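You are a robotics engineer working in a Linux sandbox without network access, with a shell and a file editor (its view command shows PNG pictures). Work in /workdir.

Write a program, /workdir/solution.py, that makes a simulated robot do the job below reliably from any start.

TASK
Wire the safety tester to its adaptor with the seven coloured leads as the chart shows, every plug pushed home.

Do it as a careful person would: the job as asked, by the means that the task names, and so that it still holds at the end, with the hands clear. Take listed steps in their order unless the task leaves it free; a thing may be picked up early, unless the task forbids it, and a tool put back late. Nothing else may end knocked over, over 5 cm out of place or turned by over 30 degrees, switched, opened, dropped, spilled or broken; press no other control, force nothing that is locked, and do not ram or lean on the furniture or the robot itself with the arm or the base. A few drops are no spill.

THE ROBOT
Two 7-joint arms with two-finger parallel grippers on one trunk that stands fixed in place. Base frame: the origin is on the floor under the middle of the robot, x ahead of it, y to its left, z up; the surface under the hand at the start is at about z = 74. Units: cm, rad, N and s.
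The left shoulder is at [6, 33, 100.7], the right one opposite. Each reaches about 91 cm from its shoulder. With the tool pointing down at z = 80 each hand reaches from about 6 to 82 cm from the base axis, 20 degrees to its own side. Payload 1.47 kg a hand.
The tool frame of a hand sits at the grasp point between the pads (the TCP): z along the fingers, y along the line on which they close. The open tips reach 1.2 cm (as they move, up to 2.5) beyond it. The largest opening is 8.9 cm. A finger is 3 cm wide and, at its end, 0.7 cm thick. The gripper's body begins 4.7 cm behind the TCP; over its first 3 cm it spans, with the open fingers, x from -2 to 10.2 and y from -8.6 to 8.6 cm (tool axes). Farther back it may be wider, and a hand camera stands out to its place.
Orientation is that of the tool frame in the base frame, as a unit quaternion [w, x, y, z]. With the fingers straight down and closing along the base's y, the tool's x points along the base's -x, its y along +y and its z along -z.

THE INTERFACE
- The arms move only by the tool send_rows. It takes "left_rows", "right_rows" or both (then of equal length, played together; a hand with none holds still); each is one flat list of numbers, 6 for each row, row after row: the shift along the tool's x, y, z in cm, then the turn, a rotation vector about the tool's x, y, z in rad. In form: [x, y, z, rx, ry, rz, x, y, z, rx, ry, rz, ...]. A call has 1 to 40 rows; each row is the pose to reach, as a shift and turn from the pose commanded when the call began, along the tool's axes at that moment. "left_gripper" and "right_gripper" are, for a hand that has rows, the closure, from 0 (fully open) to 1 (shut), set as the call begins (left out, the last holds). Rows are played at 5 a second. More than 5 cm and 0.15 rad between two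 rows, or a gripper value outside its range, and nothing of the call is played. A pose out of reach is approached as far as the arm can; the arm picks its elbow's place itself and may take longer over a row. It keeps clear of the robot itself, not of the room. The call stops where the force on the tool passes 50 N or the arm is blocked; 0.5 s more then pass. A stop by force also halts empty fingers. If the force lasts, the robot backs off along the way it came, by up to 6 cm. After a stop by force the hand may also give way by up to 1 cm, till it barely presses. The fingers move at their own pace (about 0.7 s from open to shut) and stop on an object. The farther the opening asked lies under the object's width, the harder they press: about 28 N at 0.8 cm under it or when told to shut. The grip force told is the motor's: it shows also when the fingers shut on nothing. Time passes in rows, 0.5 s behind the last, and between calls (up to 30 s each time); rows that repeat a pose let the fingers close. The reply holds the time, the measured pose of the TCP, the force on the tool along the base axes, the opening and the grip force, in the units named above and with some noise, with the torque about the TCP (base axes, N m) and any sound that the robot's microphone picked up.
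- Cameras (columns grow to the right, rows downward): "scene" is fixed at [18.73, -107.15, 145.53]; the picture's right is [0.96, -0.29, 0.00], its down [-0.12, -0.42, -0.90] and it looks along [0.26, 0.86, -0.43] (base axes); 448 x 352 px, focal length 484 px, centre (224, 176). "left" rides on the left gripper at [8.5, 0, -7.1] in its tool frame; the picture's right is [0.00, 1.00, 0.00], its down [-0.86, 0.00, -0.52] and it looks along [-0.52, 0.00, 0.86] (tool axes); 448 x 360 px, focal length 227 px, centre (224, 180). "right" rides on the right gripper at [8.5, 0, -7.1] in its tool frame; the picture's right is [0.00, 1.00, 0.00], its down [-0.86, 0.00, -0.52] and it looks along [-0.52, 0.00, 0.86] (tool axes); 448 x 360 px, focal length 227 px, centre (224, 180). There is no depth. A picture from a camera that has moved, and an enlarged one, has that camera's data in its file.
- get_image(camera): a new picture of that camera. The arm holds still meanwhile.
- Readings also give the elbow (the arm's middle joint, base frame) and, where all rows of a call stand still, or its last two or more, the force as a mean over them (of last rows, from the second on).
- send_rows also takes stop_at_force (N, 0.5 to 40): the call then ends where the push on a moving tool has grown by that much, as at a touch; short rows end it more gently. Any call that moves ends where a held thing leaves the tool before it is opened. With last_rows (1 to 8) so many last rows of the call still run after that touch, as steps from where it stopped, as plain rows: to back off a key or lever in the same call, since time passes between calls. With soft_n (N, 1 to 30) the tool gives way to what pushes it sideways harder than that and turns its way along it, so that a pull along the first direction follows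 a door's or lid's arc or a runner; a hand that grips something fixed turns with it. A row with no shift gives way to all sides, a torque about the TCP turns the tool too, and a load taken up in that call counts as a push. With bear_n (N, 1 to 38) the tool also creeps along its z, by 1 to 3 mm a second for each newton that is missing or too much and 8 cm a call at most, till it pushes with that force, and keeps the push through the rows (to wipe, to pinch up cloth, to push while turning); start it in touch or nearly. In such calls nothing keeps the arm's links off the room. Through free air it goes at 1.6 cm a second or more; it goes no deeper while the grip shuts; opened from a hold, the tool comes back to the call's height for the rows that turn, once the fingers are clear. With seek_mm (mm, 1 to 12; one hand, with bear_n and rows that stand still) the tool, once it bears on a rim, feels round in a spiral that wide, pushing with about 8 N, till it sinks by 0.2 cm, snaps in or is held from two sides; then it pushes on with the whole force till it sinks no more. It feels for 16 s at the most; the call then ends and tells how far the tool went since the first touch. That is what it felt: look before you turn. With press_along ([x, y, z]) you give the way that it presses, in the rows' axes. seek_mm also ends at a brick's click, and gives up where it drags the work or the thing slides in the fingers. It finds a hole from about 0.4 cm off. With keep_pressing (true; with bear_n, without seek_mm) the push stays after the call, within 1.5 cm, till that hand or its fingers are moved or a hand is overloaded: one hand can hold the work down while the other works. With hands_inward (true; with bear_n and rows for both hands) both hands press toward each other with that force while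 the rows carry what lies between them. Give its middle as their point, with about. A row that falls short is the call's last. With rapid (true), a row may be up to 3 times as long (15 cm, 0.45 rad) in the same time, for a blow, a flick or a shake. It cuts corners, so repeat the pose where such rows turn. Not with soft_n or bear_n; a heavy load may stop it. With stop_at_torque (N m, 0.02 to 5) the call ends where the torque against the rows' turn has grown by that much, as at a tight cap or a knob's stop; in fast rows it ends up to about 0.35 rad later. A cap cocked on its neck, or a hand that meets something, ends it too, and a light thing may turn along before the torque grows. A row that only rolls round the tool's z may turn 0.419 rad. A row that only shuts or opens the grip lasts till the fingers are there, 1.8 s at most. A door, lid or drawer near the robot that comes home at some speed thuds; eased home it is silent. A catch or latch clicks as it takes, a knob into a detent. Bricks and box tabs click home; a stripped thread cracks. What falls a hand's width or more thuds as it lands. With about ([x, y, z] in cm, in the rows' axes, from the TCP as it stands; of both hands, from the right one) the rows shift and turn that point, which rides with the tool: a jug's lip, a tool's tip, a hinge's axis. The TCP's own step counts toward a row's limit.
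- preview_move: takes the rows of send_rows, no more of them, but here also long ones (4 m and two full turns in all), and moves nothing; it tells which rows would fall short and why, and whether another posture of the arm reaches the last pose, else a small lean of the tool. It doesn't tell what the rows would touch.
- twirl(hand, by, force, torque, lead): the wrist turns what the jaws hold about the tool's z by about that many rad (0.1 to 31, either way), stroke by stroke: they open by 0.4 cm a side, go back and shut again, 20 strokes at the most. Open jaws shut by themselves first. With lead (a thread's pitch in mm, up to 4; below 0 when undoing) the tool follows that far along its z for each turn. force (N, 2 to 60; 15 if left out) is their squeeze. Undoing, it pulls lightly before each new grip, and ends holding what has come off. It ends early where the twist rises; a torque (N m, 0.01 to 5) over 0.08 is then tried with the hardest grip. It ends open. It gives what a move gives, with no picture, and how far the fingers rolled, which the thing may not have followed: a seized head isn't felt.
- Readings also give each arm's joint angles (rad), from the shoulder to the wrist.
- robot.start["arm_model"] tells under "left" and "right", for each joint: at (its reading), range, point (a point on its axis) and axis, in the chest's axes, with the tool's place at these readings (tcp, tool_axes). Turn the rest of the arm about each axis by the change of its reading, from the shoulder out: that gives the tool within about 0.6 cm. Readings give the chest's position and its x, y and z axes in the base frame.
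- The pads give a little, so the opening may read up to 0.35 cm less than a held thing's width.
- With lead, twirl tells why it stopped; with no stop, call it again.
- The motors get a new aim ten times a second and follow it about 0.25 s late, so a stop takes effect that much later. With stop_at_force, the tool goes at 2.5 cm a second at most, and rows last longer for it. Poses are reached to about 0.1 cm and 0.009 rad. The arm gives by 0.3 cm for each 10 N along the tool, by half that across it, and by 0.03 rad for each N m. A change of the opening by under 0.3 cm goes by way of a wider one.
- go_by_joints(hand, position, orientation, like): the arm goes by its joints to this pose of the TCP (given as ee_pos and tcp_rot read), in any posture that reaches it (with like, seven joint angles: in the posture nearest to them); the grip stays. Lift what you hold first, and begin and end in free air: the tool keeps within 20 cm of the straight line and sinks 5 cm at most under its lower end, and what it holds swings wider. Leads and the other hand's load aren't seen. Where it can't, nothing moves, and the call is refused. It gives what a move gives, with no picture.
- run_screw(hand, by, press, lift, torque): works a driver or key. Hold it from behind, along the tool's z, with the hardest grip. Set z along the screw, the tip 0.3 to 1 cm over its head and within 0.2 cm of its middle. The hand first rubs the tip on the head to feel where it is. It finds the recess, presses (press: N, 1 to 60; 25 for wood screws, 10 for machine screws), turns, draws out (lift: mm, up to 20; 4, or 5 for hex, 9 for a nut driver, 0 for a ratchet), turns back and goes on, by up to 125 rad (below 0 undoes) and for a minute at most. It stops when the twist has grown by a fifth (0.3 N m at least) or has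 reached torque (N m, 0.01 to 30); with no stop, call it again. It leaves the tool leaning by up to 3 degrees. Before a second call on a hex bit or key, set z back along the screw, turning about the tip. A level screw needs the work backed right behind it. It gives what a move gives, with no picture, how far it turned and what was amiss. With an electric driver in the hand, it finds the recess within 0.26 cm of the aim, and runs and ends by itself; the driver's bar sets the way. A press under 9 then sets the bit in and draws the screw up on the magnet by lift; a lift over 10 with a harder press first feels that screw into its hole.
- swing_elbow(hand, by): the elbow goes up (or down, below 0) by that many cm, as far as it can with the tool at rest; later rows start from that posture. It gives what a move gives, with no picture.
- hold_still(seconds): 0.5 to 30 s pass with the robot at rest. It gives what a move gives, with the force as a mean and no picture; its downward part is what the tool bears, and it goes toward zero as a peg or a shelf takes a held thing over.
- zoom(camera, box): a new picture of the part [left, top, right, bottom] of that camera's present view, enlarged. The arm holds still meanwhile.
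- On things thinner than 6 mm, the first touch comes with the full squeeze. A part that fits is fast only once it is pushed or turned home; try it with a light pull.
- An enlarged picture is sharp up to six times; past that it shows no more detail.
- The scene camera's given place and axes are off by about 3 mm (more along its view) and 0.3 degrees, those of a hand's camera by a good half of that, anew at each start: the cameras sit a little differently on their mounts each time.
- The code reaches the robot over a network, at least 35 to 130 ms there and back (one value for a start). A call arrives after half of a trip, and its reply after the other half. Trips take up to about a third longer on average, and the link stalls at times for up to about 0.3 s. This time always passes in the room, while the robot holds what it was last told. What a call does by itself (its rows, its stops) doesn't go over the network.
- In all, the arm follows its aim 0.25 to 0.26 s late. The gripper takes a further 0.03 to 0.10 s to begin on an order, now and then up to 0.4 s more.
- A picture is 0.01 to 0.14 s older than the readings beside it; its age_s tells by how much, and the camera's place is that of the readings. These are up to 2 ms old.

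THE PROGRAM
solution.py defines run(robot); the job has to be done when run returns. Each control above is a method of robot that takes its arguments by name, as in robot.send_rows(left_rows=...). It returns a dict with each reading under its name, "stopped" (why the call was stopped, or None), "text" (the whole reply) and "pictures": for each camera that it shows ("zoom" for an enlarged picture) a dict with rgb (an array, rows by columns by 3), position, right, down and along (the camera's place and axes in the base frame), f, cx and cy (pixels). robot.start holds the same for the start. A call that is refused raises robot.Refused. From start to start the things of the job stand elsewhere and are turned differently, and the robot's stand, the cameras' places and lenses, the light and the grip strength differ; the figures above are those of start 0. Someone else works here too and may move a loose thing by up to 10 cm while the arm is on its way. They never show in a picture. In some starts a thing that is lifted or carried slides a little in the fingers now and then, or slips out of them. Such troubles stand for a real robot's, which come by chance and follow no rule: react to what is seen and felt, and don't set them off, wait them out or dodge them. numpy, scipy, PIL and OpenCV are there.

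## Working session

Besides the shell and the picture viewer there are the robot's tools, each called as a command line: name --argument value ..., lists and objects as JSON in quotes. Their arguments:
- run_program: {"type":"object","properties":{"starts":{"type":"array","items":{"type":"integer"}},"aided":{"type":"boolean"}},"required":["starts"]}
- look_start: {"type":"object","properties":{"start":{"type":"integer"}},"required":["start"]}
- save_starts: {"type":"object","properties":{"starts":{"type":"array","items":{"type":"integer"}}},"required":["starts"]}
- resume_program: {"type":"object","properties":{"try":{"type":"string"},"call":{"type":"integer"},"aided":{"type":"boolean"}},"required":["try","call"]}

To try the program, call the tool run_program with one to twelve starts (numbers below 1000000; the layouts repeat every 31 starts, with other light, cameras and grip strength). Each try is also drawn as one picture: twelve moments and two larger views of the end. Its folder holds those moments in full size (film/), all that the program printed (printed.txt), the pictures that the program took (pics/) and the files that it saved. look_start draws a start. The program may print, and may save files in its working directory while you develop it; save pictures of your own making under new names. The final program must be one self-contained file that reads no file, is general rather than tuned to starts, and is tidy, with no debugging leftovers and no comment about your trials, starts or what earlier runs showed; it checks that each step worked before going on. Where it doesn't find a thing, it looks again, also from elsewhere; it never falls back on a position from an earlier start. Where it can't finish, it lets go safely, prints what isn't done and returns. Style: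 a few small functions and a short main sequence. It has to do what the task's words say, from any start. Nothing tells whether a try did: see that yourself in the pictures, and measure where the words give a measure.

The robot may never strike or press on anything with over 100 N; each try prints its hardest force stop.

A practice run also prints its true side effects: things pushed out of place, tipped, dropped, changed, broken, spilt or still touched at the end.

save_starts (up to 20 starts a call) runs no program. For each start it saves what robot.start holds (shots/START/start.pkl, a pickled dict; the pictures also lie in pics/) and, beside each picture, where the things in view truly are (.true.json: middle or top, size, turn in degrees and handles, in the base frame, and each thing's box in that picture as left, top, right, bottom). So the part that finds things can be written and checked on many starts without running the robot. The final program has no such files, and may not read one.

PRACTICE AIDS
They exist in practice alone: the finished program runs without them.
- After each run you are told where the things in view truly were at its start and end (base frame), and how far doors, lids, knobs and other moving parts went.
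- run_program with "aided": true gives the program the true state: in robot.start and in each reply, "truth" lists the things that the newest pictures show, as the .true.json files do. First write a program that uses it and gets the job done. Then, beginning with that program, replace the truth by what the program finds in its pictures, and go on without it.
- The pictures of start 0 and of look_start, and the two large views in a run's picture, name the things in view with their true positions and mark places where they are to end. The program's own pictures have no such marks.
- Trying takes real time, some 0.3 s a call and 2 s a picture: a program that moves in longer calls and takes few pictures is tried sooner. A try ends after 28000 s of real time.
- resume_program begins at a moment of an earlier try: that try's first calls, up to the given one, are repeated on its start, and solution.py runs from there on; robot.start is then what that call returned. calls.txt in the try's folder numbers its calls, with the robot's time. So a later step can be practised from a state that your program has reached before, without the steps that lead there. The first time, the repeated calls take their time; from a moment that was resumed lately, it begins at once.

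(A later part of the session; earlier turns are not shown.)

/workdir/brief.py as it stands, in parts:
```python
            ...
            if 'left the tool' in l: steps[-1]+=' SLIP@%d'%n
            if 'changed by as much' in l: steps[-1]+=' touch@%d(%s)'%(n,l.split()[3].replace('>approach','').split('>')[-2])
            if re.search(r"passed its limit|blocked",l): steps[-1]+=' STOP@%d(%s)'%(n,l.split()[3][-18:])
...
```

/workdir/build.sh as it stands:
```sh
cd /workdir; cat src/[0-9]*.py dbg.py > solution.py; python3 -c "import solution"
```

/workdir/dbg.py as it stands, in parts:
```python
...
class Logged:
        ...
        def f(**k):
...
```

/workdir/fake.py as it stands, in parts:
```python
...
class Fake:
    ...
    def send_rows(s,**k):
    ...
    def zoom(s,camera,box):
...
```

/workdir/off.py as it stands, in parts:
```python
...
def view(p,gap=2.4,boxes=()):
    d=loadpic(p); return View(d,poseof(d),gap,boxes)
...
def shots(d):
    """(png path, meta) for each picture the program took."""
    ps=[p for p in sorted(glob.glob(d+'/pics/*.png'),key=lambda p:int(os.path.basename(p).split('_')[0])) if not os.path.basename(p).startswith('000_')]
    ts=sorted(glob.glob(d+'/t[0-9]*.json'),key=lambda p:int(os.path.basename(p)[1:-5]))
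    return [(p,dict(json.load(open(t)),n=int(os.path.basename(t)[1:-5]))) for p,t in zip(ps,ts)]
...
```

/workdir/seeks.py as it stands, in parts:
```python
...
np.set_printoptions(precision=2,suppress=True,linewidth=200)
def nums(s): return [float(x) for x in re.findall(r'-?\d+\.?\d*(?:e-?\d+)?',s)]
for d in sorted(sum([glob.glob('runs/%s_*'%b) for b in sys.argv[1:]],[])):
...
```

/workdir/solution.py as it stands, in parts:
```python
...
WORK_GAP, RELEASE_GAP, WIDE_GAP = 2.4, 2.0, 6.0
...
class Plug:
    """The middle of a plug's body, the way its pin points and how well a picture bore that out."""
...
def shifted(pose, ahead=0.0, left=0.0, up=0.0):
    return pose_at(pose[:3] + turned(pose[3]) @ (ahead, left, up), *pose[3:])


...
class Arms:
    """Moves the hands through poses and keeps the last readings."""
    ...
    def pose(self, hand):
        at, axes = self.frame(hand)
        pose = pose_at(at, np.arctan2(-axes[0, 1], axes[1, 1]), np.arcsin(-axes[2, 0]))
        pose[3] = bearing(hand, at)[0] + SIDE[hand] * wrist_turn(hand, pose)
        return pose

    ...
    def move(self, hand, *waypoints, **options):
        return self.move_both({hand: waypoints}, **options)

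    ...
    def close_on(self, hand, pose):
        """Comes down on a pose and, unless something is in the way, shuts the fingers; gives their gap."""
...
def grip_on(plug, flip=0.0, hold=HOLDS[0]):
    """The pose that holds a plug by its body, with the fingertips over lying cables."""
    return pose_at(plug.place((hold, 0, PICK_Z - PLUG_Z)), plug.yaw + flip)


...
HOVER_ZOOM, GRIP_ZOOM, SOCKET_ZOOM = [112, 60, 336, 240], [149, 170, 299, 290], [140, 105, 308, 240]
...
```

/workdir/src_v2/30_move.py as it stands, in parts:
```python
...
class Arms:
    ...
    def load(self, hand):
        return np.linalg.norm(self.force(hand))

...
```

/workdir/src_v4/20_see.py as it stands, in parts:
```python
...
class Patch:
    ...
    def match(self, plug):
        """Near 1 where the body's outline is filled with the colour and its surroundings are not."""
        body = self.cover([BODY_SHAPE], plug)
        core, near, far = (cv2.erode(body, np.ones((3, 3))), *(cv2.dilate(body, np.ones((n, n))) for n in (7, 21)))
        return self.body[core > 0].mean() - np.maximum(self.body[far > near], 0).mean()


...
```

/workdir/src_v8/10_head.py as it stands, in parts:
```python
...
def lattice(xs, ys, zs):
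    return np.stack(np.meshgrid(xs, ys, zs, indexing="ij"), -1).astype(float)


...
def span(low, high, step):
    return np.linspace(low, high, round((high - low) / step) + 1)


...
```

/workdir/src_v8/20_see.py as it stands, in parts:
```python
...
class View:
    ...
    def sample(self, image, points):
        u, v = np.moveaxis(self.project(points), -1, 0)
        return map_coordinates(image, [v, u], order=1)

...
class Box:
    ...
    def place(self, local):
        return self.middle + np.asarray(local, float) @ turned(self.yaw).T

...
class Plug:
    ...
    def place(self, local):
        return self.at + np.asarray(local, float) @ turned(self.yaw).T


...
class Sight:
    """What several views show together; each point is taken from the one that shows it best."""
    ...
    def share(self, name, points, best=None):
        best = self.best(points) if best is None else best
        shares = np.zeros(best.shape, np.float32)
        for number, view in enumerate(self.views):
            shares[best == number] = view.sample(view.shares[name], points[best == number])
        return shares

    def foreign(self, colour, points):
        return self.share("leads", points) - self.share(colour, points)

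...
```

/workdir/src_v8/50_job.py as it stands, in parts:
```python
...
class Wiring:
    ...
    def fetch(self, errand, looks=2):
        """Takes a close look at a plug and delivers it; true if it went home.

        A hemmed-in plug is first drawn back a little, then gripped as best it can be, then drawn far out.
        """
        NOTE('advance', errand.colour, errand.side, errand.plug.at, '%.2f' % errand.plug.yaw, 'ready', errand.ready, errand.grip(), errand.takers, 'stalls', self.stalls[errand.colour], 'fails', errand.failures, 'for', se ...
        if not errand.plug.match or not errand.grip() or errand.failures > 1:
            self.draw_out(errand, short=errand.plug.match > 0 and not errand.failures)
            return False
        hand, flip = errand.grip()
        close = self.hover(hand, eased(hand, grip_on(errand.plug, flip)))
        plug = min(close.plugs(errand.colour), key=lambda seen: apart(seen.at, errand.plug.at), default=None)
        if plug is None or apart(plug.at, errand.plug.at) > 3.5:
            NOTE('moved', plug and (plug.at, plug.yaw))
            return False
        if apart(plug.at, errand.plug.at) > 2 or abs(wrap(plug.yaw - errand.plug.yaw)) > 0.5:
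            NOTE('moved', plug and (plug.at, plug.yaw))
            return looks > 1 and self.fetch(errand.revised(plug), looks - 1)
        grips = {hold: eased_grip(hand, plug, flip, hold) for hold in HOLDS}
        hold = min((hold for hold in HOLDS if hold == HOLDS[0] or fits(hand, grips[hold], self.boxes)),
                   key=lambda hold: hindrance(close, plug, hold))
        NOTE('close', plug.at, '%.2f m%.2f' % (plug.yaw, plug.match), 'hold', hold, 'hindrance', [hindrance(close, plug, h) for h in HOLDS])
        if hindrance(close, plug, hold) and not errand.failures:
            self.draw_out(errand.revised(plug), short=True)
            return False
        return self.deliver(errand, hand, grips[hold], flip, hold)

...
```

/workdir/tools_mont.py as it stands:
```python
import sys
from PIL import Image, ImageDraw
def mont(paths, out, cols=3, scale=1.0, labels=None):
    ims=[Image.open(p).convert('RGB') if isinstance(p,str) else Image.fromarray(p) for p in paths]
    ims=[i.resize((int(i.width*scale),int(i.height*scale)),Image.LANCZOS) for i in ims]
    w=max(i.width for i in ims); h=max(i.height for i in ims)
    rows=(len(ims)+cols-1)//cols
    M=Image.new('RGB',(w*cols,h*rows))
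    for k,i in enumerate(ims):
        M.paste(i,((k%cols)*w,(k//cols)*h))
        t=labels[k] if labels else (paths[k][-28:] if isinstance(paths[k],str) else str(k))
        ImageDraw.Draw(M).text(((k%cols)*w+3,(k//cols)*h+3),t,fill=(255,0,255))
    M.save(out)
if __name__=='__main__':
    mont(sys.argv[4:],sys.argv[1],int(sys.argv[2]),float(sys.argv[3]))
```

View /workdir/tmp/a.png

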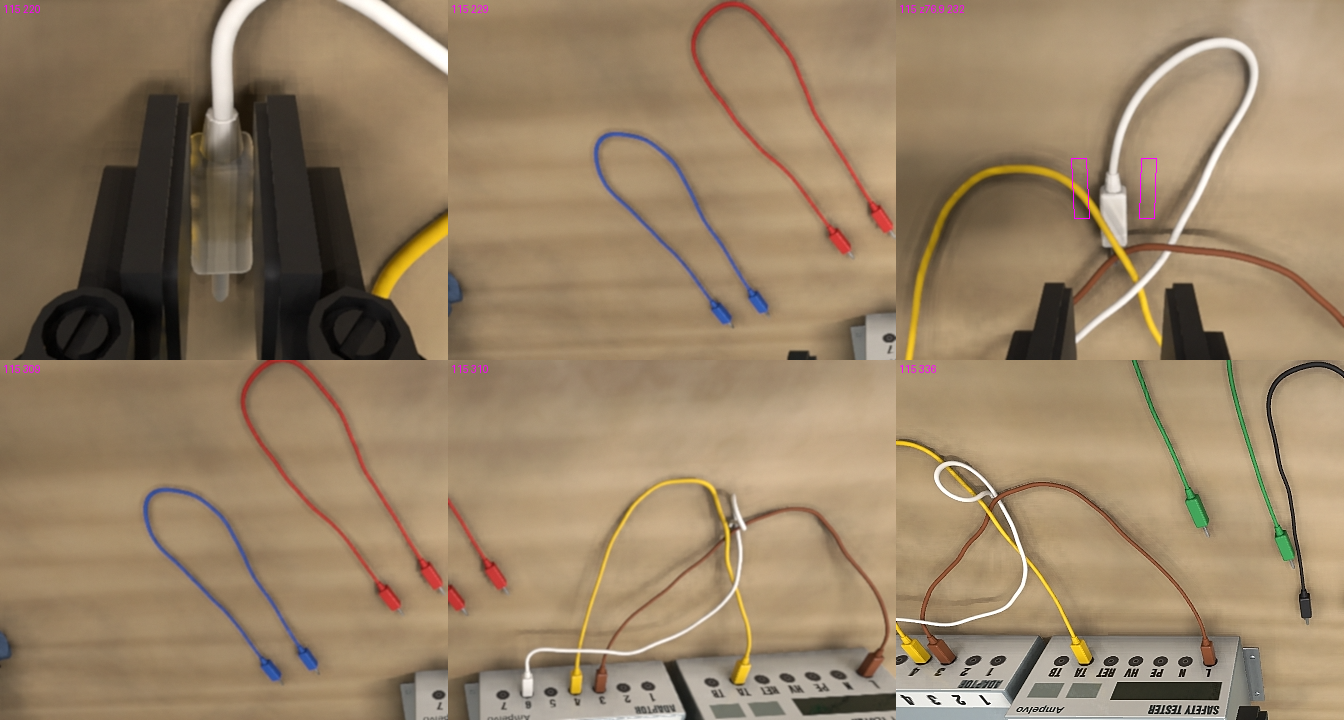

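```bash
cd /workdir && cat res.py | head -50; sed -n '/^236 /,/^237 /p' runs/028_start115/calls.txt | head; cat runs/028_start115/printed.txt | tail -5 | cut -c1-400; cat > tmp/probe.py <<'EOF'
def run(robot):
    def show(tag, r):
        print(tag, r["clock"], r["right_finger_gap"], r["right_grip_force"], r["right_force"], r["right_ee_pos"], r["stopped"], r["text"][-200:].replace("\n", " | ") if "heard" in r["text"] else "")
    show("start", robot.start)
    robot.get_image(camera="right")
    robot.get_image(camera="left")
    robot.zoom(camera="right", box=[149, 170, 299, 290])
    for g in (0.73, 0.0, 0.0, 1.0, 0.0):
        show("grip %.2f" % g, robot.send_rows(right_rows=[0, 0, 0, 0, 0, 0] * 5, right_gripper=g))
    robot.get_image(camera="right")
    show("up", robot.send_rows(right_rows=[0, 0, -1, 0, 0, 0, 0, 0, -2, 0, 0, 0], right_gripper=0.0, stop_at_force=5))
    show("up", robot.send_rows(right_rows=[0, 0, 0, 0, 0, 0] * 5, right_gripper=0.0))
    robot.get_image(camera="right")
    robot.get_image(camera="left")
EOF
cp tmp/probe.py solution.py
```

```text
"""python3 res.py RUN call : builds solution.py to go on from that call of RUN, with the boxes and what was plugged by then"""
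import sys,re,subprocess
from maps import *
d='runs/'+sys.argv[1]; call=int(sys.argv[2]); b=getboxes(d); n=0; filled={'left':[],'right':[]}
for l in open(d+'/log.txt'):
    if re.match(r'\d+ ',l): n=int(l.split()[0])
    if n>call: break
    w=l.split()
    if w[1]=='advance': cur=w[2:4]
    if w[1]=='seated': filled[cur[1]].append(cur[0])
    if w[1]=='order': order=l[l.index('['):l.index(']')+1]; away=l[l.index('{'):].strip()
subprocess.run('sh build.sh',shell=True)
open('solution.py','a').write('''
def run(robot):
    global LOG
    LOG=Logged(robot); arms=Arms(LOG)
    boxes={h:Box(h,*v) for h,v in %r.items()}
    for h,f in %r.items(): boxes[h].filled=set(f)
    job=Wiring(arms,boxes); job.order,job.away=%s,%s
    for _ in range(%s):
        if job.missing() and not arms.strained: job.step()
    print(job.missing(),arms.strained); arms.park()
'''%({h:(b[h].middle.tolist(),float(b[h].yaw)) for h in b},filled,order,away,sys.argv[3] if len(sys.argv)>3 else 14))
open('tmp/last_boxes','w').write(sys.argv[1]); print(filled)
236 360.9 s send_rows
237 362.2 s send_rows
Not plugged in: brown at the adaptor, blue at the tester, blue at the adaptor, green at the adaptor, red at the tester, red at the adaptor, black at the tester, black at the adaptor, yellow at the tester, yellow at the adaptor, white at the tester, white at the adaptor
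```

resume_program --try "028_start115" --call 236

```text
start 115: the program ran to its end; ended at 391 s after 13 calls; force stops 1, the hardest at 52 N; side effects: st yellow lead is still touched; picture: runs/029_start115/film.png
truly, at the start (base frame, cm): brown test lead middle [41.4, -6.4, 74.4]; brown test plug middle [55.5, -5.4, 74.6], turned -98.0 degrees; brown test plug middle [54.0, -9.8, 74.6], turned -92.0 degrees; blue test lead middle [54.3, -52.0, 74.2]; blue test plug middle [66.5, -45.8, 74.6], turned -74.0 degrees; blue test plug middle [67.9, -50.8, 74.6], turned -74.0 degrees; green test lead middle [45.2, 11.1, 74.2]; green test plug middle [58.7, 12.5, 74.6], turned -95.0 degrees; green test plug middle [58.3, 7.3, 74.6], turned -95.0 degrees; red test lead middle [45.4, -38.5, 74.2]; red test plug middle [56.2, -30.2, 74.6], turned -63.0 degrees; red test plug middle [58.5, -34.8, 74.6], turned -63.0 degrees; black test lead middle [51.6, 22.6, 74.2]; black test plug middle [64.7, 26.3, 74.6], turned -85.0 degrees; black test plug middle [65.1, 21.1, 74.6], turned -85.0 degrees; yellow test lead middle [50.9, -14.3, 74.2]
truly, at the end (base frame, cm): brown test lead middle [57.4, -4.3, 77.7]; brown test plug middle [68.6, 10.4, 78.5], turned -89.0 degrees; brown test plug middle [68.6, -19.2, 78.5], turned -90.0 degrees; blue test lead middle [54.3, -52.0, 74.2]; green test lead middle [42.8, 12.9, 74.2]; green test plug middle [57.6, 19.2, 74.6], turned -73.0 degrees; green test plug middle [54.0, 11.2, 74.6], turned -77.0 degrees; red test lead middle [45.4, -38.5, 74.2]; black test lead middle [51.6, 22.6, 74.2]; black test plug middle [64.7, 26.3, 74.6], turned -85.0 degrees; black test plug middle [65.1, 21.1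, 74.6], turned -85.0 degrees; yellow test lead middle [56.3, -12.9, 79.3]; yellow test plug middle [68.5, -3.6, 78.5], turned -90.0 degrees; yellow test plug middle [68.6, -22.0, 78.5], turned -90.0 degrees; white test lead middle [56.6, -12.8, 77.7]; white test plug middle [68.6, -27.6, 78.5], turned -75.0 degrees
start 360.9 0.01 0.1 [-0.4, -0.8, -0.8] [48.58, -9.29, 76.84] stopped in row 1 (right hand): the force on the tool passed its limit at 52 N (the readings are from after the stop); the commanded pose is now the measured one 
grip 0.73 367.5 0.01 0.1 [0.6, -0.3, 0.8] [48.86, -9.27, 77.0] None 
grip 0.00 373.8 0.01 0.0 [-0.3, -1.1, 0.8] [48.79, -9.23, 77.02] None 
grip 0.00 375.3 0.01 0.1 [-0.6, 0.0, -0.4] [48.78, -9.24, 77.01] None 
grip 1.00 381.7 0.01 0.1 [-0.2, 0.2, -0.4] [48.79, -9.24, 77.02] None 
grip 0.00 388.1 0.01 0.0 [0.0, 0.8, 0.6] [48.77, -9.25, 76.99] None 
up 389.5 0.01 0.1 [0.7, -0.1, -0.9] [48.75, -9.25, 79.05] None 
up 391.0 0.01 0.0 [0.5, -0.6, 0.1] [48.75, -9.24, 79.06] None
```

```bash
cd /workdir && sh build.sh; ls runs/029_start115/pics | tail -20; python3 - <<'EOF'
import glob
from PIL import Image
import numpy as np
from tools_mont import mont
fs=sorted(glob.glob('runs/029_start115/pics/*.png'))[-6:]
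mont([np.array(Image.open(f).convert('RGB').resize((448,360))) for f in fs],'tmp/a.png',3,1,[f[-16:] for f in fs])
EOF
```

```text
275_right.json
275_right.png
276_left.json
276_left.png
277_zoom.json
277_zoom.png
284_right.json
284_right.png
287_right.json
287_right.png
288_left.json
288_left.png
```

View /workdir/tmp/a.png

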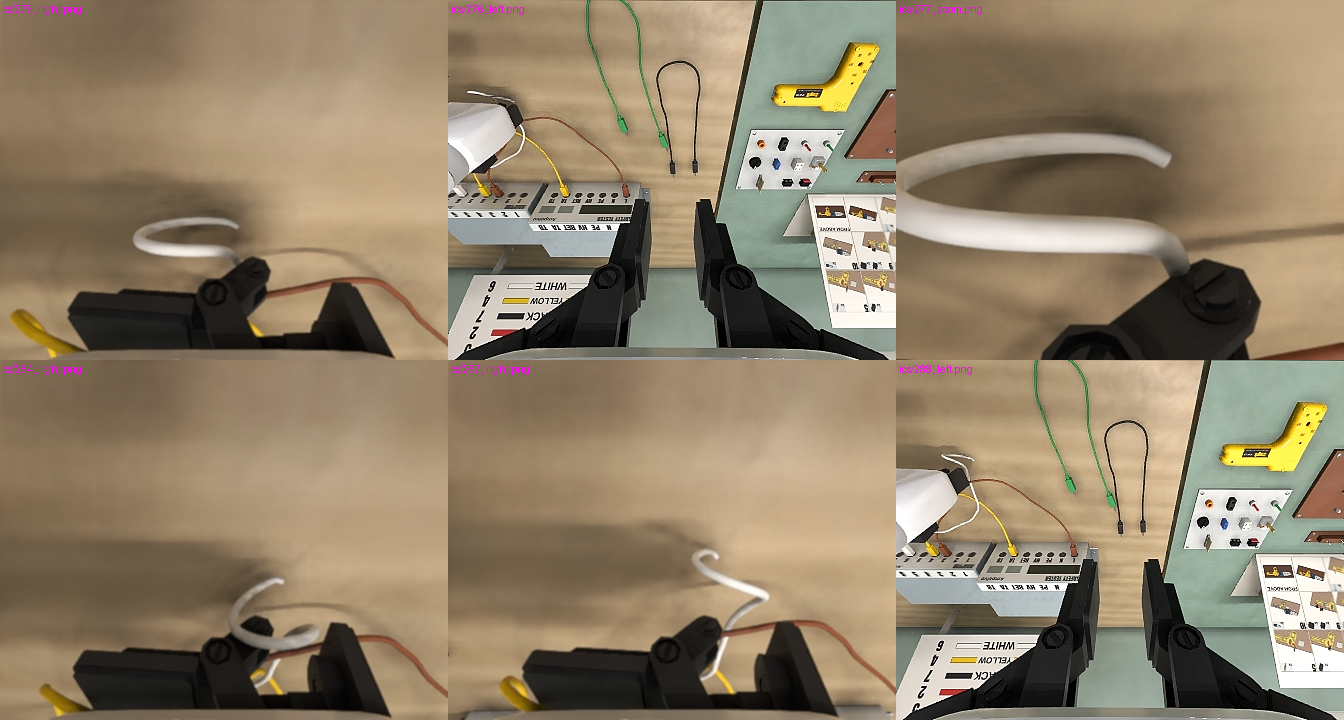

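```bash
cd /workdir && sh final.sh tmp/base.py >/dev/null; cat > mkprobe.py <<'EOF'
import sys
open('solution.py','w').write(open('tmp/base.py').read()+'\n'+open(sys.argv[1]).read())
EOF
cat > tmp/p1.py <<'EOF'
def run(robot):
    arms=Arms(robot); rng=np.random.default_rng(1)
    g0=grip_on(Plug("white",(50.18,-9.28,74.6),-0.04))
    for k in range(10):
        g=g0+(0 if k==0 else np.array([*rng.uniform(-.15,.15,2),rng.uniform(-.08,.08),0,0]))
        gap=arms.close_on("right",g); r=arms.reading
        print(k,np.round(arms.pose("right")[:3],2),gap,r["right_force"],r["stopped"])
        robot.zoom(camera="right",box=GRIP_ZOOM)
        arms.move("right",arms.goal["right"],gap=WORK_GAP)
        arms.move("right",shifted(g0,up=5))
        if arms.gap("right")<1: print("broken"); return
EOF
python3 mkprobe.py tmp/p1.py; ls -la solution.py
```

```text
-rw-r--r-- 1 agent agent 59960 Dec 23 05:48 solution.py
```

resume_program --try "028_start115" --call 232

```text
start 115: the program ran to its end; ended at 440 s after 73 calls; force stops 0; side effects: none; picture: runs/030_start115/film.png
truly, at the start (base frame, cm): brown test lead middle [41.4, -6.4, 74.4]; brown test plug middle [55.5, -5.4, 74.6], turned -98.0 degrees; brown test plug middle [54.0, -9.8, 74.6], turned -92.0 degrees; blue test lead middle [54.3, -52.0, 74.2]; blue test plug middle [66.5, -45.8, 74.6], turned -74.0 degrees; blue test plug middle [67.9, -50.8, 74.6], turned -74.0 degrees; green test lead middle [45.2, 11.1, 74.2]; green test plug middle [58.7, 12.5, 74.6], turned -95.0 degrees; green test plug middle [58.3, 7.3, 74.6], turned -95.0 degrees; red test lead middle [45.4, -38.5, 74.2]; red test plug middle [56.2, -30.2, 74.6], turned -63.0 degrees; red test plug middle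 [58.5, -34.8, 74.6], turned -63.0 degrees; black test lead middle [51.6, 22.6, 74.2]; black test plug middle [64.7, 26.3, 74.6], turned -85.0 degrees; black test plug middle [65.1, 21.1, 74.6], turned -85.0 degrees; yellow test lead middle [50.9, -14.3, 74.2]
truly, at the end (base frame, cm): brown test lead middle [57.6, -4.3, 76.6]; brown test plug middle [68.6, 10.4, 78.5], turned -90.0 degrees; brown test plug middle [68.6, -19.2, 78.5], turned -90.0 degrees; blue test lead middle [54.3, -52.0, 74.2]; green test lead middle [42.8, 12.9, 74.2]; green test plug middle [57.6, 19.2, 74.6], turned -73.0 degrees; green test plug middle [54.0, 11.2, 74.6], turned -77.0 degrees; red test lead middle [45.4, -38.5, 74.2]; red test plug middle [56.2, -30.2, 74.6], turned -63.0 degrees; black test lead middle [51.6, 22.6, 74.2]; black test plug middle [64.7, 26.3, 74.6], turned -85.0 degrees; black test plug middle [65.1, 21.1, 74.6], turned -85.0 degrees; yellow test lead middle [56.1, -13.4, 76.1]; yellow test plug middle [68.6, -3.6, 78.5], turned -90.0 degrees; yellow test plug middle [68.6, -22.0, 78.5], turned -90.0 degrees; white test lead middle [55.1, -13.2, 76.3]
0 [48.77 -9.25 76.96] 0.67 [0.7, -0.2, 0.8] None
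1 [48.94 -9.07 77.04] 0.23 [-0.7, -0.7, 2.2] None
2 [49.07 -9.28 76.89] 0.6 [0.1, 0.2, 0.4] None
3 [49.04 -9.32 76.88] 0.42 [-0.3, -0.1, -0.3] None
4 [48.74 -9.11 76.94] 0.46 [0.5, -0.1, -0.8] None
5 [48.86 -9.15 76.83] 0.46 [0.4, -0.1, 0.7] None
6 [48.95 -9.34 76.93] 0.43 [-0.3, 0.8, 0.5] None
7 [48.81 -9.29 76.89] 0.43 [-0.3, 0.4, -0.2] None
8 [48.75 -9.25 77.03] 0.34 [0.5, -0.6, -0.2] None
9 [48.97 -9.26 76.99] 0.33 [0.0, 0.0, -0.2] None
```

```bash
cd /workdir && cat > lastpics.py <<'EOF'
import glob,sys
from PIL import Image
import numpy as np
from tools_mont import mont
fs=sorted(glob.glob('runs/%s/pics/*.png'%sys.argv[1]),key=lambda f:int(f.split('/')[-1].split('_')[0]))
a=int(sys.argv[2]); fs=fs[-a:][:int(sys.argv[3]) if len(sys.argv)>3 else None]
mont([np.array(Image.open(f).convert('RGB').resize((448,360))) for f in fs],'tmp/a.png',3 if len(fs)<=9 else 4,1 if len(fs)<=9 else .8,[f[-16:] for f in fs])
EOF
python3 lastpics.py 030_start115 11 6; python3 - <<'EOF'
import json
for n in (229,230,232,220):
    try:
        d=json.load(open('runs/028_start115/t%03d.json'%n)); print(n,str(d)[:300])
    except Exception as e: print(n,e)
EOF
```

```text
229 {'truth': None, 'hand': 'right', 'gap': 2.38, 'why': 'complete>step>survey>ask'}
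230 {'truth': None, 'hand': 'right', 'gap': 2.38, 'why': 'complete>step>survey>ask'}
232 {'truth': None, 'hand': 'right', 'gap': 2.38, 'why': 'complete>step>fetch>hover>inspect>ask'}
220 {'truth': None, 'hand': 'right', 'gap': 1.25, 'why': 'lete>step>fetch>deliver>take>inspect>ask'}
```

View /workdir/tmp/a.png

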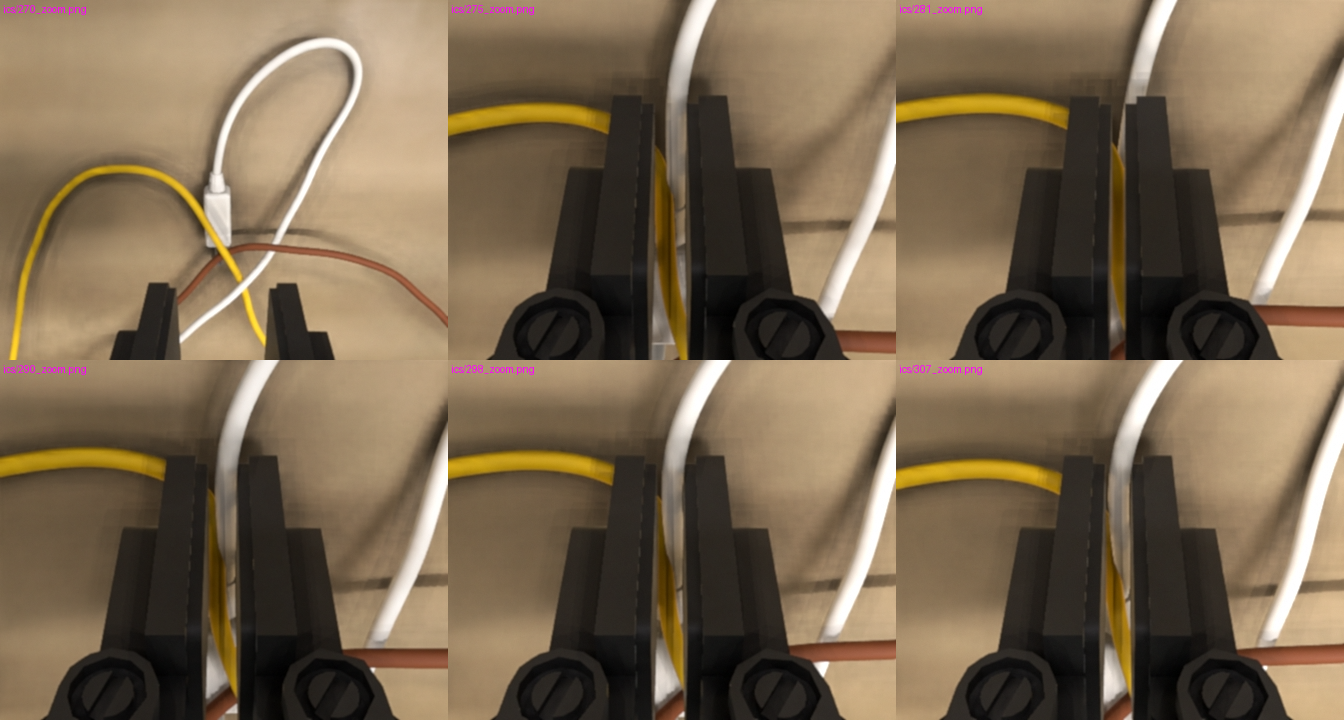

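```bash
cd /workdir && sh build.sh; cat off.py; cat > gripstat.py <<'EOF'
import sys,re,glob,pickle
from off import *
out=[]
for d in sorted(sum([glob.glob('runs/%s_start*'%b) for b in sys.argv[2:]],[])):
    try: L=open(d+'/log.txt').read().split('\n')
    except Exception: continue
    sh={m['n']:(p,m) for p,m in shots(d)}; n=0; cur=None
    for l in L:
        if re.match(r'\d+ ',l):
            n=int(l.split()[0])
            if cur and 'changed by as much' in l: cur['touch']=True
            continue
        w=l.split()
        if len(w)<2: continue
        if w[1]=='advance': colour=w[2]; cur=None
        if w[1]=='draw_out': cur=None
        if w[1]=='close' and 'hold' in w:
            v=[float(x) for x in re.findall(r'-?\d+\.?\d*',l)]
            cur=dict(d=d,n=n,colour=colour,at=v[:3],yaw=v[3],match=v[4],hold=v[5],touch=False)
        if w[1]=='close_on' and cur:
            cur['gap']=float(w[3]); p,m=sh[cur['n']]; vw=view(p)
            plug=Plug(colour,cur['at'],cur['yaw']); s=Sight([vw],plug.at[:2]-12,plug.at[:2]+12,close=True)
            g=lattice(span(-5,5,.1),span(-4,4,.1),0.3)[:,:,0]
            cur['foreign']=s.foreign(colour,plug.place(g)).astype(np.float16); cur['own']=s.share(colour,plug.place(g)).astype(np.float16)
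            cur['rgb']=np.stack([vw.sample(vw.rgb[...,k],plug.place(g)) for k in range(3)],-1).astype(np.uint8)
            out.append(cur); cur=None
pickle.dump(out,open(sys.argv[1],'wb')); print(len(out))
EOF
(python3 gripstat.py tmp/g1.pkl 022 025 026 & python3 gripstat.py tmp/g2.pkl 027 028 021 020; wait)
```

```text
import json, glob, numpy as np, cv2, time, os
from PIL import Image
from scipy.spatial.transform import Rotation
G={'NOTE':lambda *a: print('  #',*a)}
for f in sorted(glob.glob('/workdir/src/[0-9]*.py')): exec(compile(open(f).read(),f,'exec'),G)
globals().update({k:v for k,v in G.items() if not k.startswith('__')})
np.set_printoptions(precision=2,suppress=True,linewidth=200)
def loadpic(p):
    d=json.load(open(p.replace('.png','.json'))); d['rgb']=np.array(Image.open(p).convert('RGB')); return d
def poseof(d):
    r,dn,a=[np.array(d[k]) for k in ('right','down','along')]
    x=-0.8557*dn-0.5175*a; z=-0.5175*dn+0.8557*a
    p=np.array(d['position'])-8.5*x+7.1*z
    return np.array([*p,np.arctan2(-r[0],r[1]),np.arcsin(-x[2])])
def view(p,gap=2.4,boxes=()):
    d=loadpic(p); return View(d,poseof(d),gap,boxes)
PAL={'brown':(150,70,30),'blue':(0,0,255),'green':(0,200,0),'red':(255,0,0),'black':(0,0,0),'yellow':(255,255,0),'white':(255,255,255),'grey':(0,200,200),'wood':(130,120,110)}
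def labels(v):
    im=sum(v.shares[n][...,None]*np.array(c) for n,c in PAL.items())
    im[v.open==0]=im[v.open==0]*.4+np.array([80,0,80]); return im.clip(0,255).astype(np.uint8)
def draw(v,im,p,s=1,col=(255,0,255),pitch=0):
    for part in (*COLOURED_SHAPE,PIN_SHAPE):
        uv=(v.project(p.at+part@turned(p.yaw,pitch).T)+.5)*s-.5
        cv2.polylines(im,[cv2.convexHull((uv*16).astype(np.int32))],True,col,1,cv2.LINE_AA,4)
    uv=v.project(p.at)*s; cv2.putText(im,'%s%.2f'%(p.colour[:3],p.match),(int(uv[0])+6,int(uv[1])),0,.33,(255,0,255))
def shots(d):
    """(png path, meta) for each picture the program took."""
    ps=[p for p in sorted(glob.glob(d+'/pics/*.png'),key=lambda p:int(os.path.basename(p).split('_')[0])) if not os.path.basename(p).startswith('000_')]
    ts=sorted(glob.glob(d+'/t[0-9]*.json'),key=lambda p:int(os.path.basename(p)[1:-5]))
    return [(p,dict(json.load(open(t)),n=int(os.path.basename(t)[1:-5]))) for p,t in zip(ps,ts)]
def trueplugs(metas):
    T={}
    for m in metas:
        for e in m['truth'] or []:
            if 'test plug' in e['name']:
                y=np.deg2rad(e['yaw']+90); T[(e['name'],round(e['centre'][0]),round(e['centre'][1]))]=Plug(e['name'].split()[0],np.array(e['centre'])-.38*heading(y),y)
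    return list(T.values())
662
715
```

```bash
cd /workdir && cat > gripan.py <<'EOF'
import pickle,numpy as np,sys
from tools_mont import mont
import cv2
D=pickle.load(open('tmp/g1.pkl','rb'))+pickle.load(open('tmp/g2.pkl','rb'))
X,Y=np.meshgrid(np.linspace(-5,5,101),np.linspace(-4,4,81),indexing='ij')
for c in D:
    f=c['foreign'].astype(float)>.6; h=c['hold']
    c['over']=int((f&(abs(X)<1.3)&(abs(Y)<.3)).sum()); c['pin']=int((f&(X>1.3)&(X<2.9)&(abs(Y)<.2)).sum())
    c['sweep']=int((f&(abs(X-h)<1.5)&(abs(Y)<1.9)&(abs(Y)>.6)).sum()); c['inner']=int((f&(abs(X-h)<1.5)&(abs(Y)<1.3)&(abs(Y)>.6)).sum())
    c['ok']=1.0<c['gap']<1.35 or 1.6<c['gap']<1.8
def st(name,sel):
    s=[c for c in D if sel(c)]; print('%-40s n %4d bad %3d touch %3d'%(name,len(s),sum(not c['ok'] for c in s),sum(c['touch'] for c in s)))
    return s
if __name__=='__main__':
    st('all',lambda c:True)
    st('clean',lambda c:c['sweep']<5 and c['over']<4)
    st('sweep only',lambda c:c['sweep']>=5 and c['over']<4)
    st('sweep only, inner',lambda c:c['inner']>=5 and c['over']<4)
    st('sweep only, inner>30',lambda c:c['inner']>=30 and c['over']<4)
    st('over only',lambda c:c['sweep']<5 and c['over']>=4)
    s=st('both',lambda c:c['sweep']>=5 and c['over']>=4)
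    b=st('bad',lambda c:not c['ok'])
    for S,fn in ((s,'tmp/a.png'),(b,'tmp/b.png')):
        ims=[]
        for c in S:
            im=cv2.resize(np.ascontiguousarray(c['rgb'][:,:]),None,fx=2,fy=2); h=c['hold']
            for sd in (1,-1): cv2.rectangle(im,(int(81+sd*24),int(101+(h-1.5)*20)),(int(81+sd*38),int(101+(h+1.5)*20)),(255,0,255),1)
            ims.append(im)
        mont(ims,fn,10,1,['%s %d g%.2f%s'%(c['d'][6:].replace('_start',':'),c['n'],c['gap'],'T'*c['touch']) for c in S])
EOF
python3 gripan.py
```

```text
all                                      n 1377 bad  26 touch  38
clean                                    n  547 bad   9 touch  10
sweep only                               n  821 bad  16 touch  27
sweep only, inner                        n  813 bad  16 touch  27
sweep only, inner>30                     n  436 bad  14 touch  18
over only                                n    0 bad   0 touch   0
both                                     n    9 bad   1 touch   1
bad                                      n   26 bad  26 touch  14
```

View /workdir/tmp/a.png

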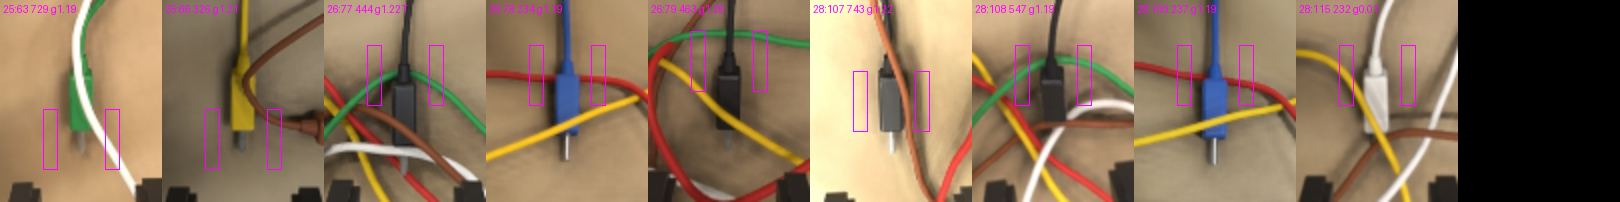

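View /workdir/tmp/b.png

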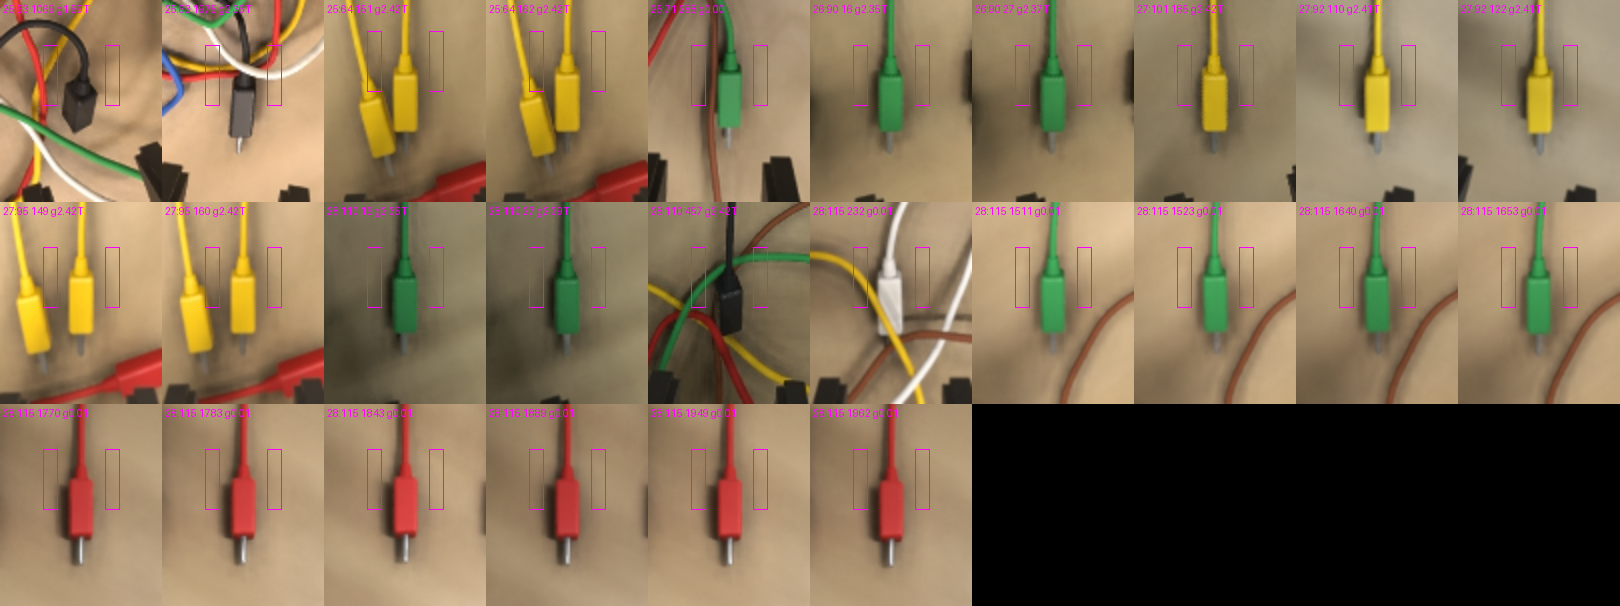

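```bash
cd /workdir && awk '/^17[4-9] /,/^190 /' runs/028_start108/log.txt | cut -c1-260 | sed 's/complete>step>//' | head -30; python3 at.py 028 108:171,182,199,202,206,213
```

```text
174 t264.2 r316(2.6) fetch>deliver>take>ask send n4  l [50.43, 4.38, 79.77] y1.02 F[0.0, -0.2, -0.4] g1.20 j [ 0.3  2.  -1.4] 
175 t268.5 r324(8.7) fetch>deliver>plug_in>carry>approach>ask send n18  l [64.85, 5.21, 80.7] y0.00 F[-0.6, 0.6, 1.0] g1.20 j [ 0.2  1.4 -2.5] 
176 t269.3 r326(1.3) lete>step>fetch>deliver>plug_in>trim>ask send n1  l [64.73, 5.27, 80.83] y0.00 F[0.5, -0.1, -0.7] g1.20 j [ 0.2  1.4 -2.5] 
177 t273.3 r333(7.1) te>step>fetch>deliver>plug_in>insert>ask send n3 {'bear_n': 17, 'press_along': [-1, 0, 0], 'seek_mm': 7} l [66.33, 5.24, 81.17] y0.01 F[-1.8, -0.2, 0.2] g1.20 j [ 0.2  1.1 -2.6] ['the left tool went since the first touch: [0.5, -0.04, 0.31
   # seek - - [-0.67 -0.08  0.37  0.02 -0.04] False
178 t274.6 r337(3.8) p>fetch>deliver>plug_in>insert>unjam>ask send n1  l [66.38, 5.27, 81.18] y0.01 F[1.0, 1.3, 0.7] g1.20 j [ 0.2  1.2 -2.6] 
179 t275.5 r339(2.6) p>fetch>deliver>plug_in>insert>unjam>ask send n1  l [66.22, 5.26, 80.78] y-0.00 F[-2.3, 0.6, 1.2] g1.26 j [ 0.2  1.3 -2.6] 
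180 t276.5 r342(3.0) p>fetch>deliver>plug_in>insert>unjam>ask send n1  l [66.23, 5.3, 80.81] y0.00 F[0.0, 0.7, -0.3] g1.21 j [ 0.2  1.3 -2.6] 
181 t279.4 r348(5.5) p>fetch>deliver>plug_in>insert>press>ask send n12 {'stop_at_force': 22} l [66.53, 5.22, 80.31] y0.00 F[-3.3, 1.8, 2.4] g1.21 j [ 0.2  1.2 -2.6] ["stopped in row 12 (left hand): the force on the tool changed by as much as was asked; the com
182 zoom {'camera': 'left', 'box': [168, 215, 280, 305]} fetch>deliver>plug_in>ask
183 t280.7 r352(2.9) fetch>deliver>plug_in>ask send n2  l [63.8, 5.38, 80.77] y-0.00 F[0.0, -0.6, -0.3] g1.21 j [ 0.2  1.4 -2.5] 
184 t284.8 r363(11.2) etch>deliver>lay_down>carry>approach>ask send n15  l [55.37, 5.29, 77.65] y0.92 F[-0.2, -0.4, 1.3] g0.00 j [ 0.3  1.8 -1.6] ['stopped in row 15 (left hand): the force on the tool passed its limit at 50 N (the readings are from after the s
   # lay_down [55.03  5.48 76.9   0.93  0.  ] gap 0.00 False
185 t286.1 r365(2.5) tch>deliver>lay_down>set_down>let_go>ask send n1  l [55.35, 5.29, 77.67] y0.92 F[-0.4, 0.7, 0.3] g2.40 j [ 0.3  1.8 -1.6] 
186 t292.1 r370(5.1) tch>deliver>lay_down>set_down>let_go>ask send n4 {'stop_at_force': 5} l [55.44, 5.25, 90.77] y0.92 F[0.2, -0.6, -0.1] g2.40 j [ 0.2  1.7 -1.6] 
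187 t294.5 r372(1.9) mplete>press_all>press_home>approach>ask send n9  l [55.29, 5.95, 90.94] y0.00 F[-1.2, 0.0, 0.2] g1.99 j [ 0.1  1.8 -2.5] | r [67.32, -23.95, 91.25] y-0.01 F[0.7, 0.0, 0.7] g2.00 j [ 0.   1.4 -2.9] 
188 t295.7 r373(0.8) mplete>press_all>press_home>close_on>ask send n3  r [67.3, -24.16, 83.55] y-0.01 F[-0.4, 0.1, -0.6] g2.00 j [ 0.   1.5 -2.9] 
189 t296.6 r374(0.6) e>press_all>press_home>close_on>trim>ask send n1  r [67.3, -24.14, 83.23] y-0.01 F[-0.2, -0.1, 0.5] g2.00 j [ 0.   1.5 -2.9] 
190 t298.1 r375(1.0) mplete>press_all>press_home>close_on>ask send n1 {'stop_at_force': 5} r [67.26, -24.12, 80.97] y-0.01 F[-0.7, 0.2, 0.5] g2.00 j [ 0.   1.6 -2.9] 
```

View /workdir/tmp/a.png

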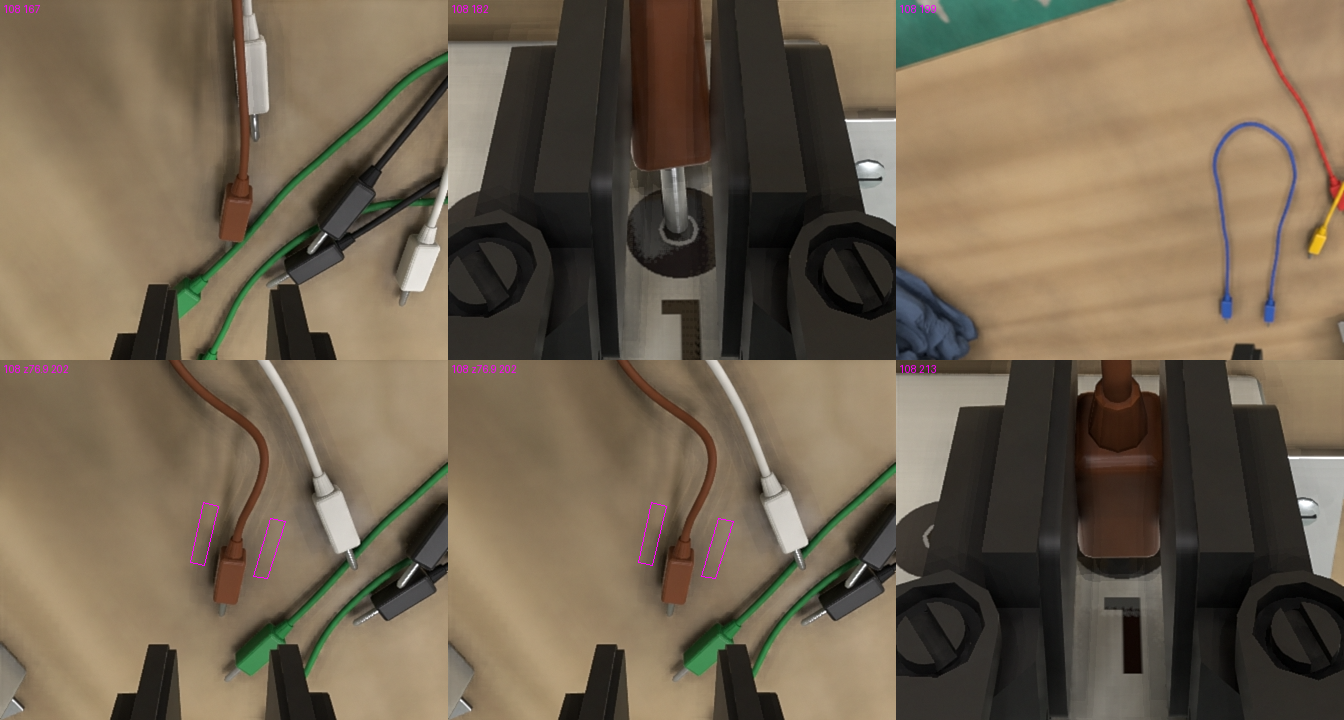

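```bash
cd /workdir && python3 brief.py 028_start107 24 53; python3 maps.py 028_start107 0,26,27,28,34,35,36,41,45
```

```text
24/407 red>L (53,-22 -0.3) nr r lay(38,0 0.4)
25/423 red>R (51,-25 -0.9) r HOME
26/441 red>L (40,1 0.9) l HOME
27/460 bla>R (58,27 -0.3) nr nohand draw[8] touch@465(close_on) g0.27 tow(47,31)
28/475 bla>R (54,28 -0.3) nr lf movedNone
29/484 bla>L (60,30 -0.3) nr lf lay(58,37 3.2)
30/503 bla>L (59,37 0.1) nr l lay(52,38 0.3)
31/520 bla>L (54,38 -0.1) nr lf lay(51,33 3.1)
32/537 bla>L (53,33 -0.2) nr lf lay(55,33 3.1)
33/555 bla>L (57,33 0.0) nr l lay(33,55 1.3)
34/572 FARNone
35/587 FAR bla>R (54,28 -0.4) nr lf lay(39,8 1.8)
36/614 FAR bla>L (38,17 1.7) nr l draw[8] notow e0.0
37/633 FAR bla>R (40,7 -1.4) nr r lay(37,7 -1.3)
38/660 FAR bla>L (34,23 1.9) nr l draw[8] notow e0.0
39/679 FAR bla>R (37,6 -1.4) nr r lay(39,2 -1.3)
40/705 FAR bla>L (34,19 1.9) nr l draw[8] g0.17 tow(55,24)
41/730 FAR bla>R (51,13 -2.5) nr l T HIND9900 hold0.0 touch@751(carry) lay(50,13 -2.6)FAILED
42/760 FAR bla>L (46,24 2.9) nr l T draw[8] none
43/775 FAR bla>R (51,13 -2.6) nr l T touch@794(carry) touch@795(carry) lay(38,1 -0.4)FAILED
44/804 FAR bla>L (42,37 1.9) nr l T draw[8] notow e0.0 MEND
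45/824 bla>L (50,13 -2.6) for blu l T draw[8] touch@828(close_on) g0.22 tow(56,36)
46/838 blu>L (58,-34 -0.3) nr r lay(38,-2 0.4)
47/854 blu>R (56,-39 -0.8) r HOME
48/873 blu>L (39,-1 1.2) l HOME
49/892 FAR bla>R (55,29 -2.1) nr l T lay(38,7 -0.4)
50/921 FAR bla>L (39,35 1.6) l T draw[8] g0.21 tow(56,17)
51/945 bla>L (43,33 2.1) l T HOME
52/967 bla>R (40,6 -1.4) r T HOME touch@987(press) P touch@994(press) P touch@1002(press) P touch@1010(press) P touch@1017(press) P touch@1025(press) P touch@1032(press) P touch@1040(press) P touch@1049(press) P touch@1056(press) P touch@1063(press) P touch@1070(press) P touch@1078(press) P touch@1086(press) P
53
```

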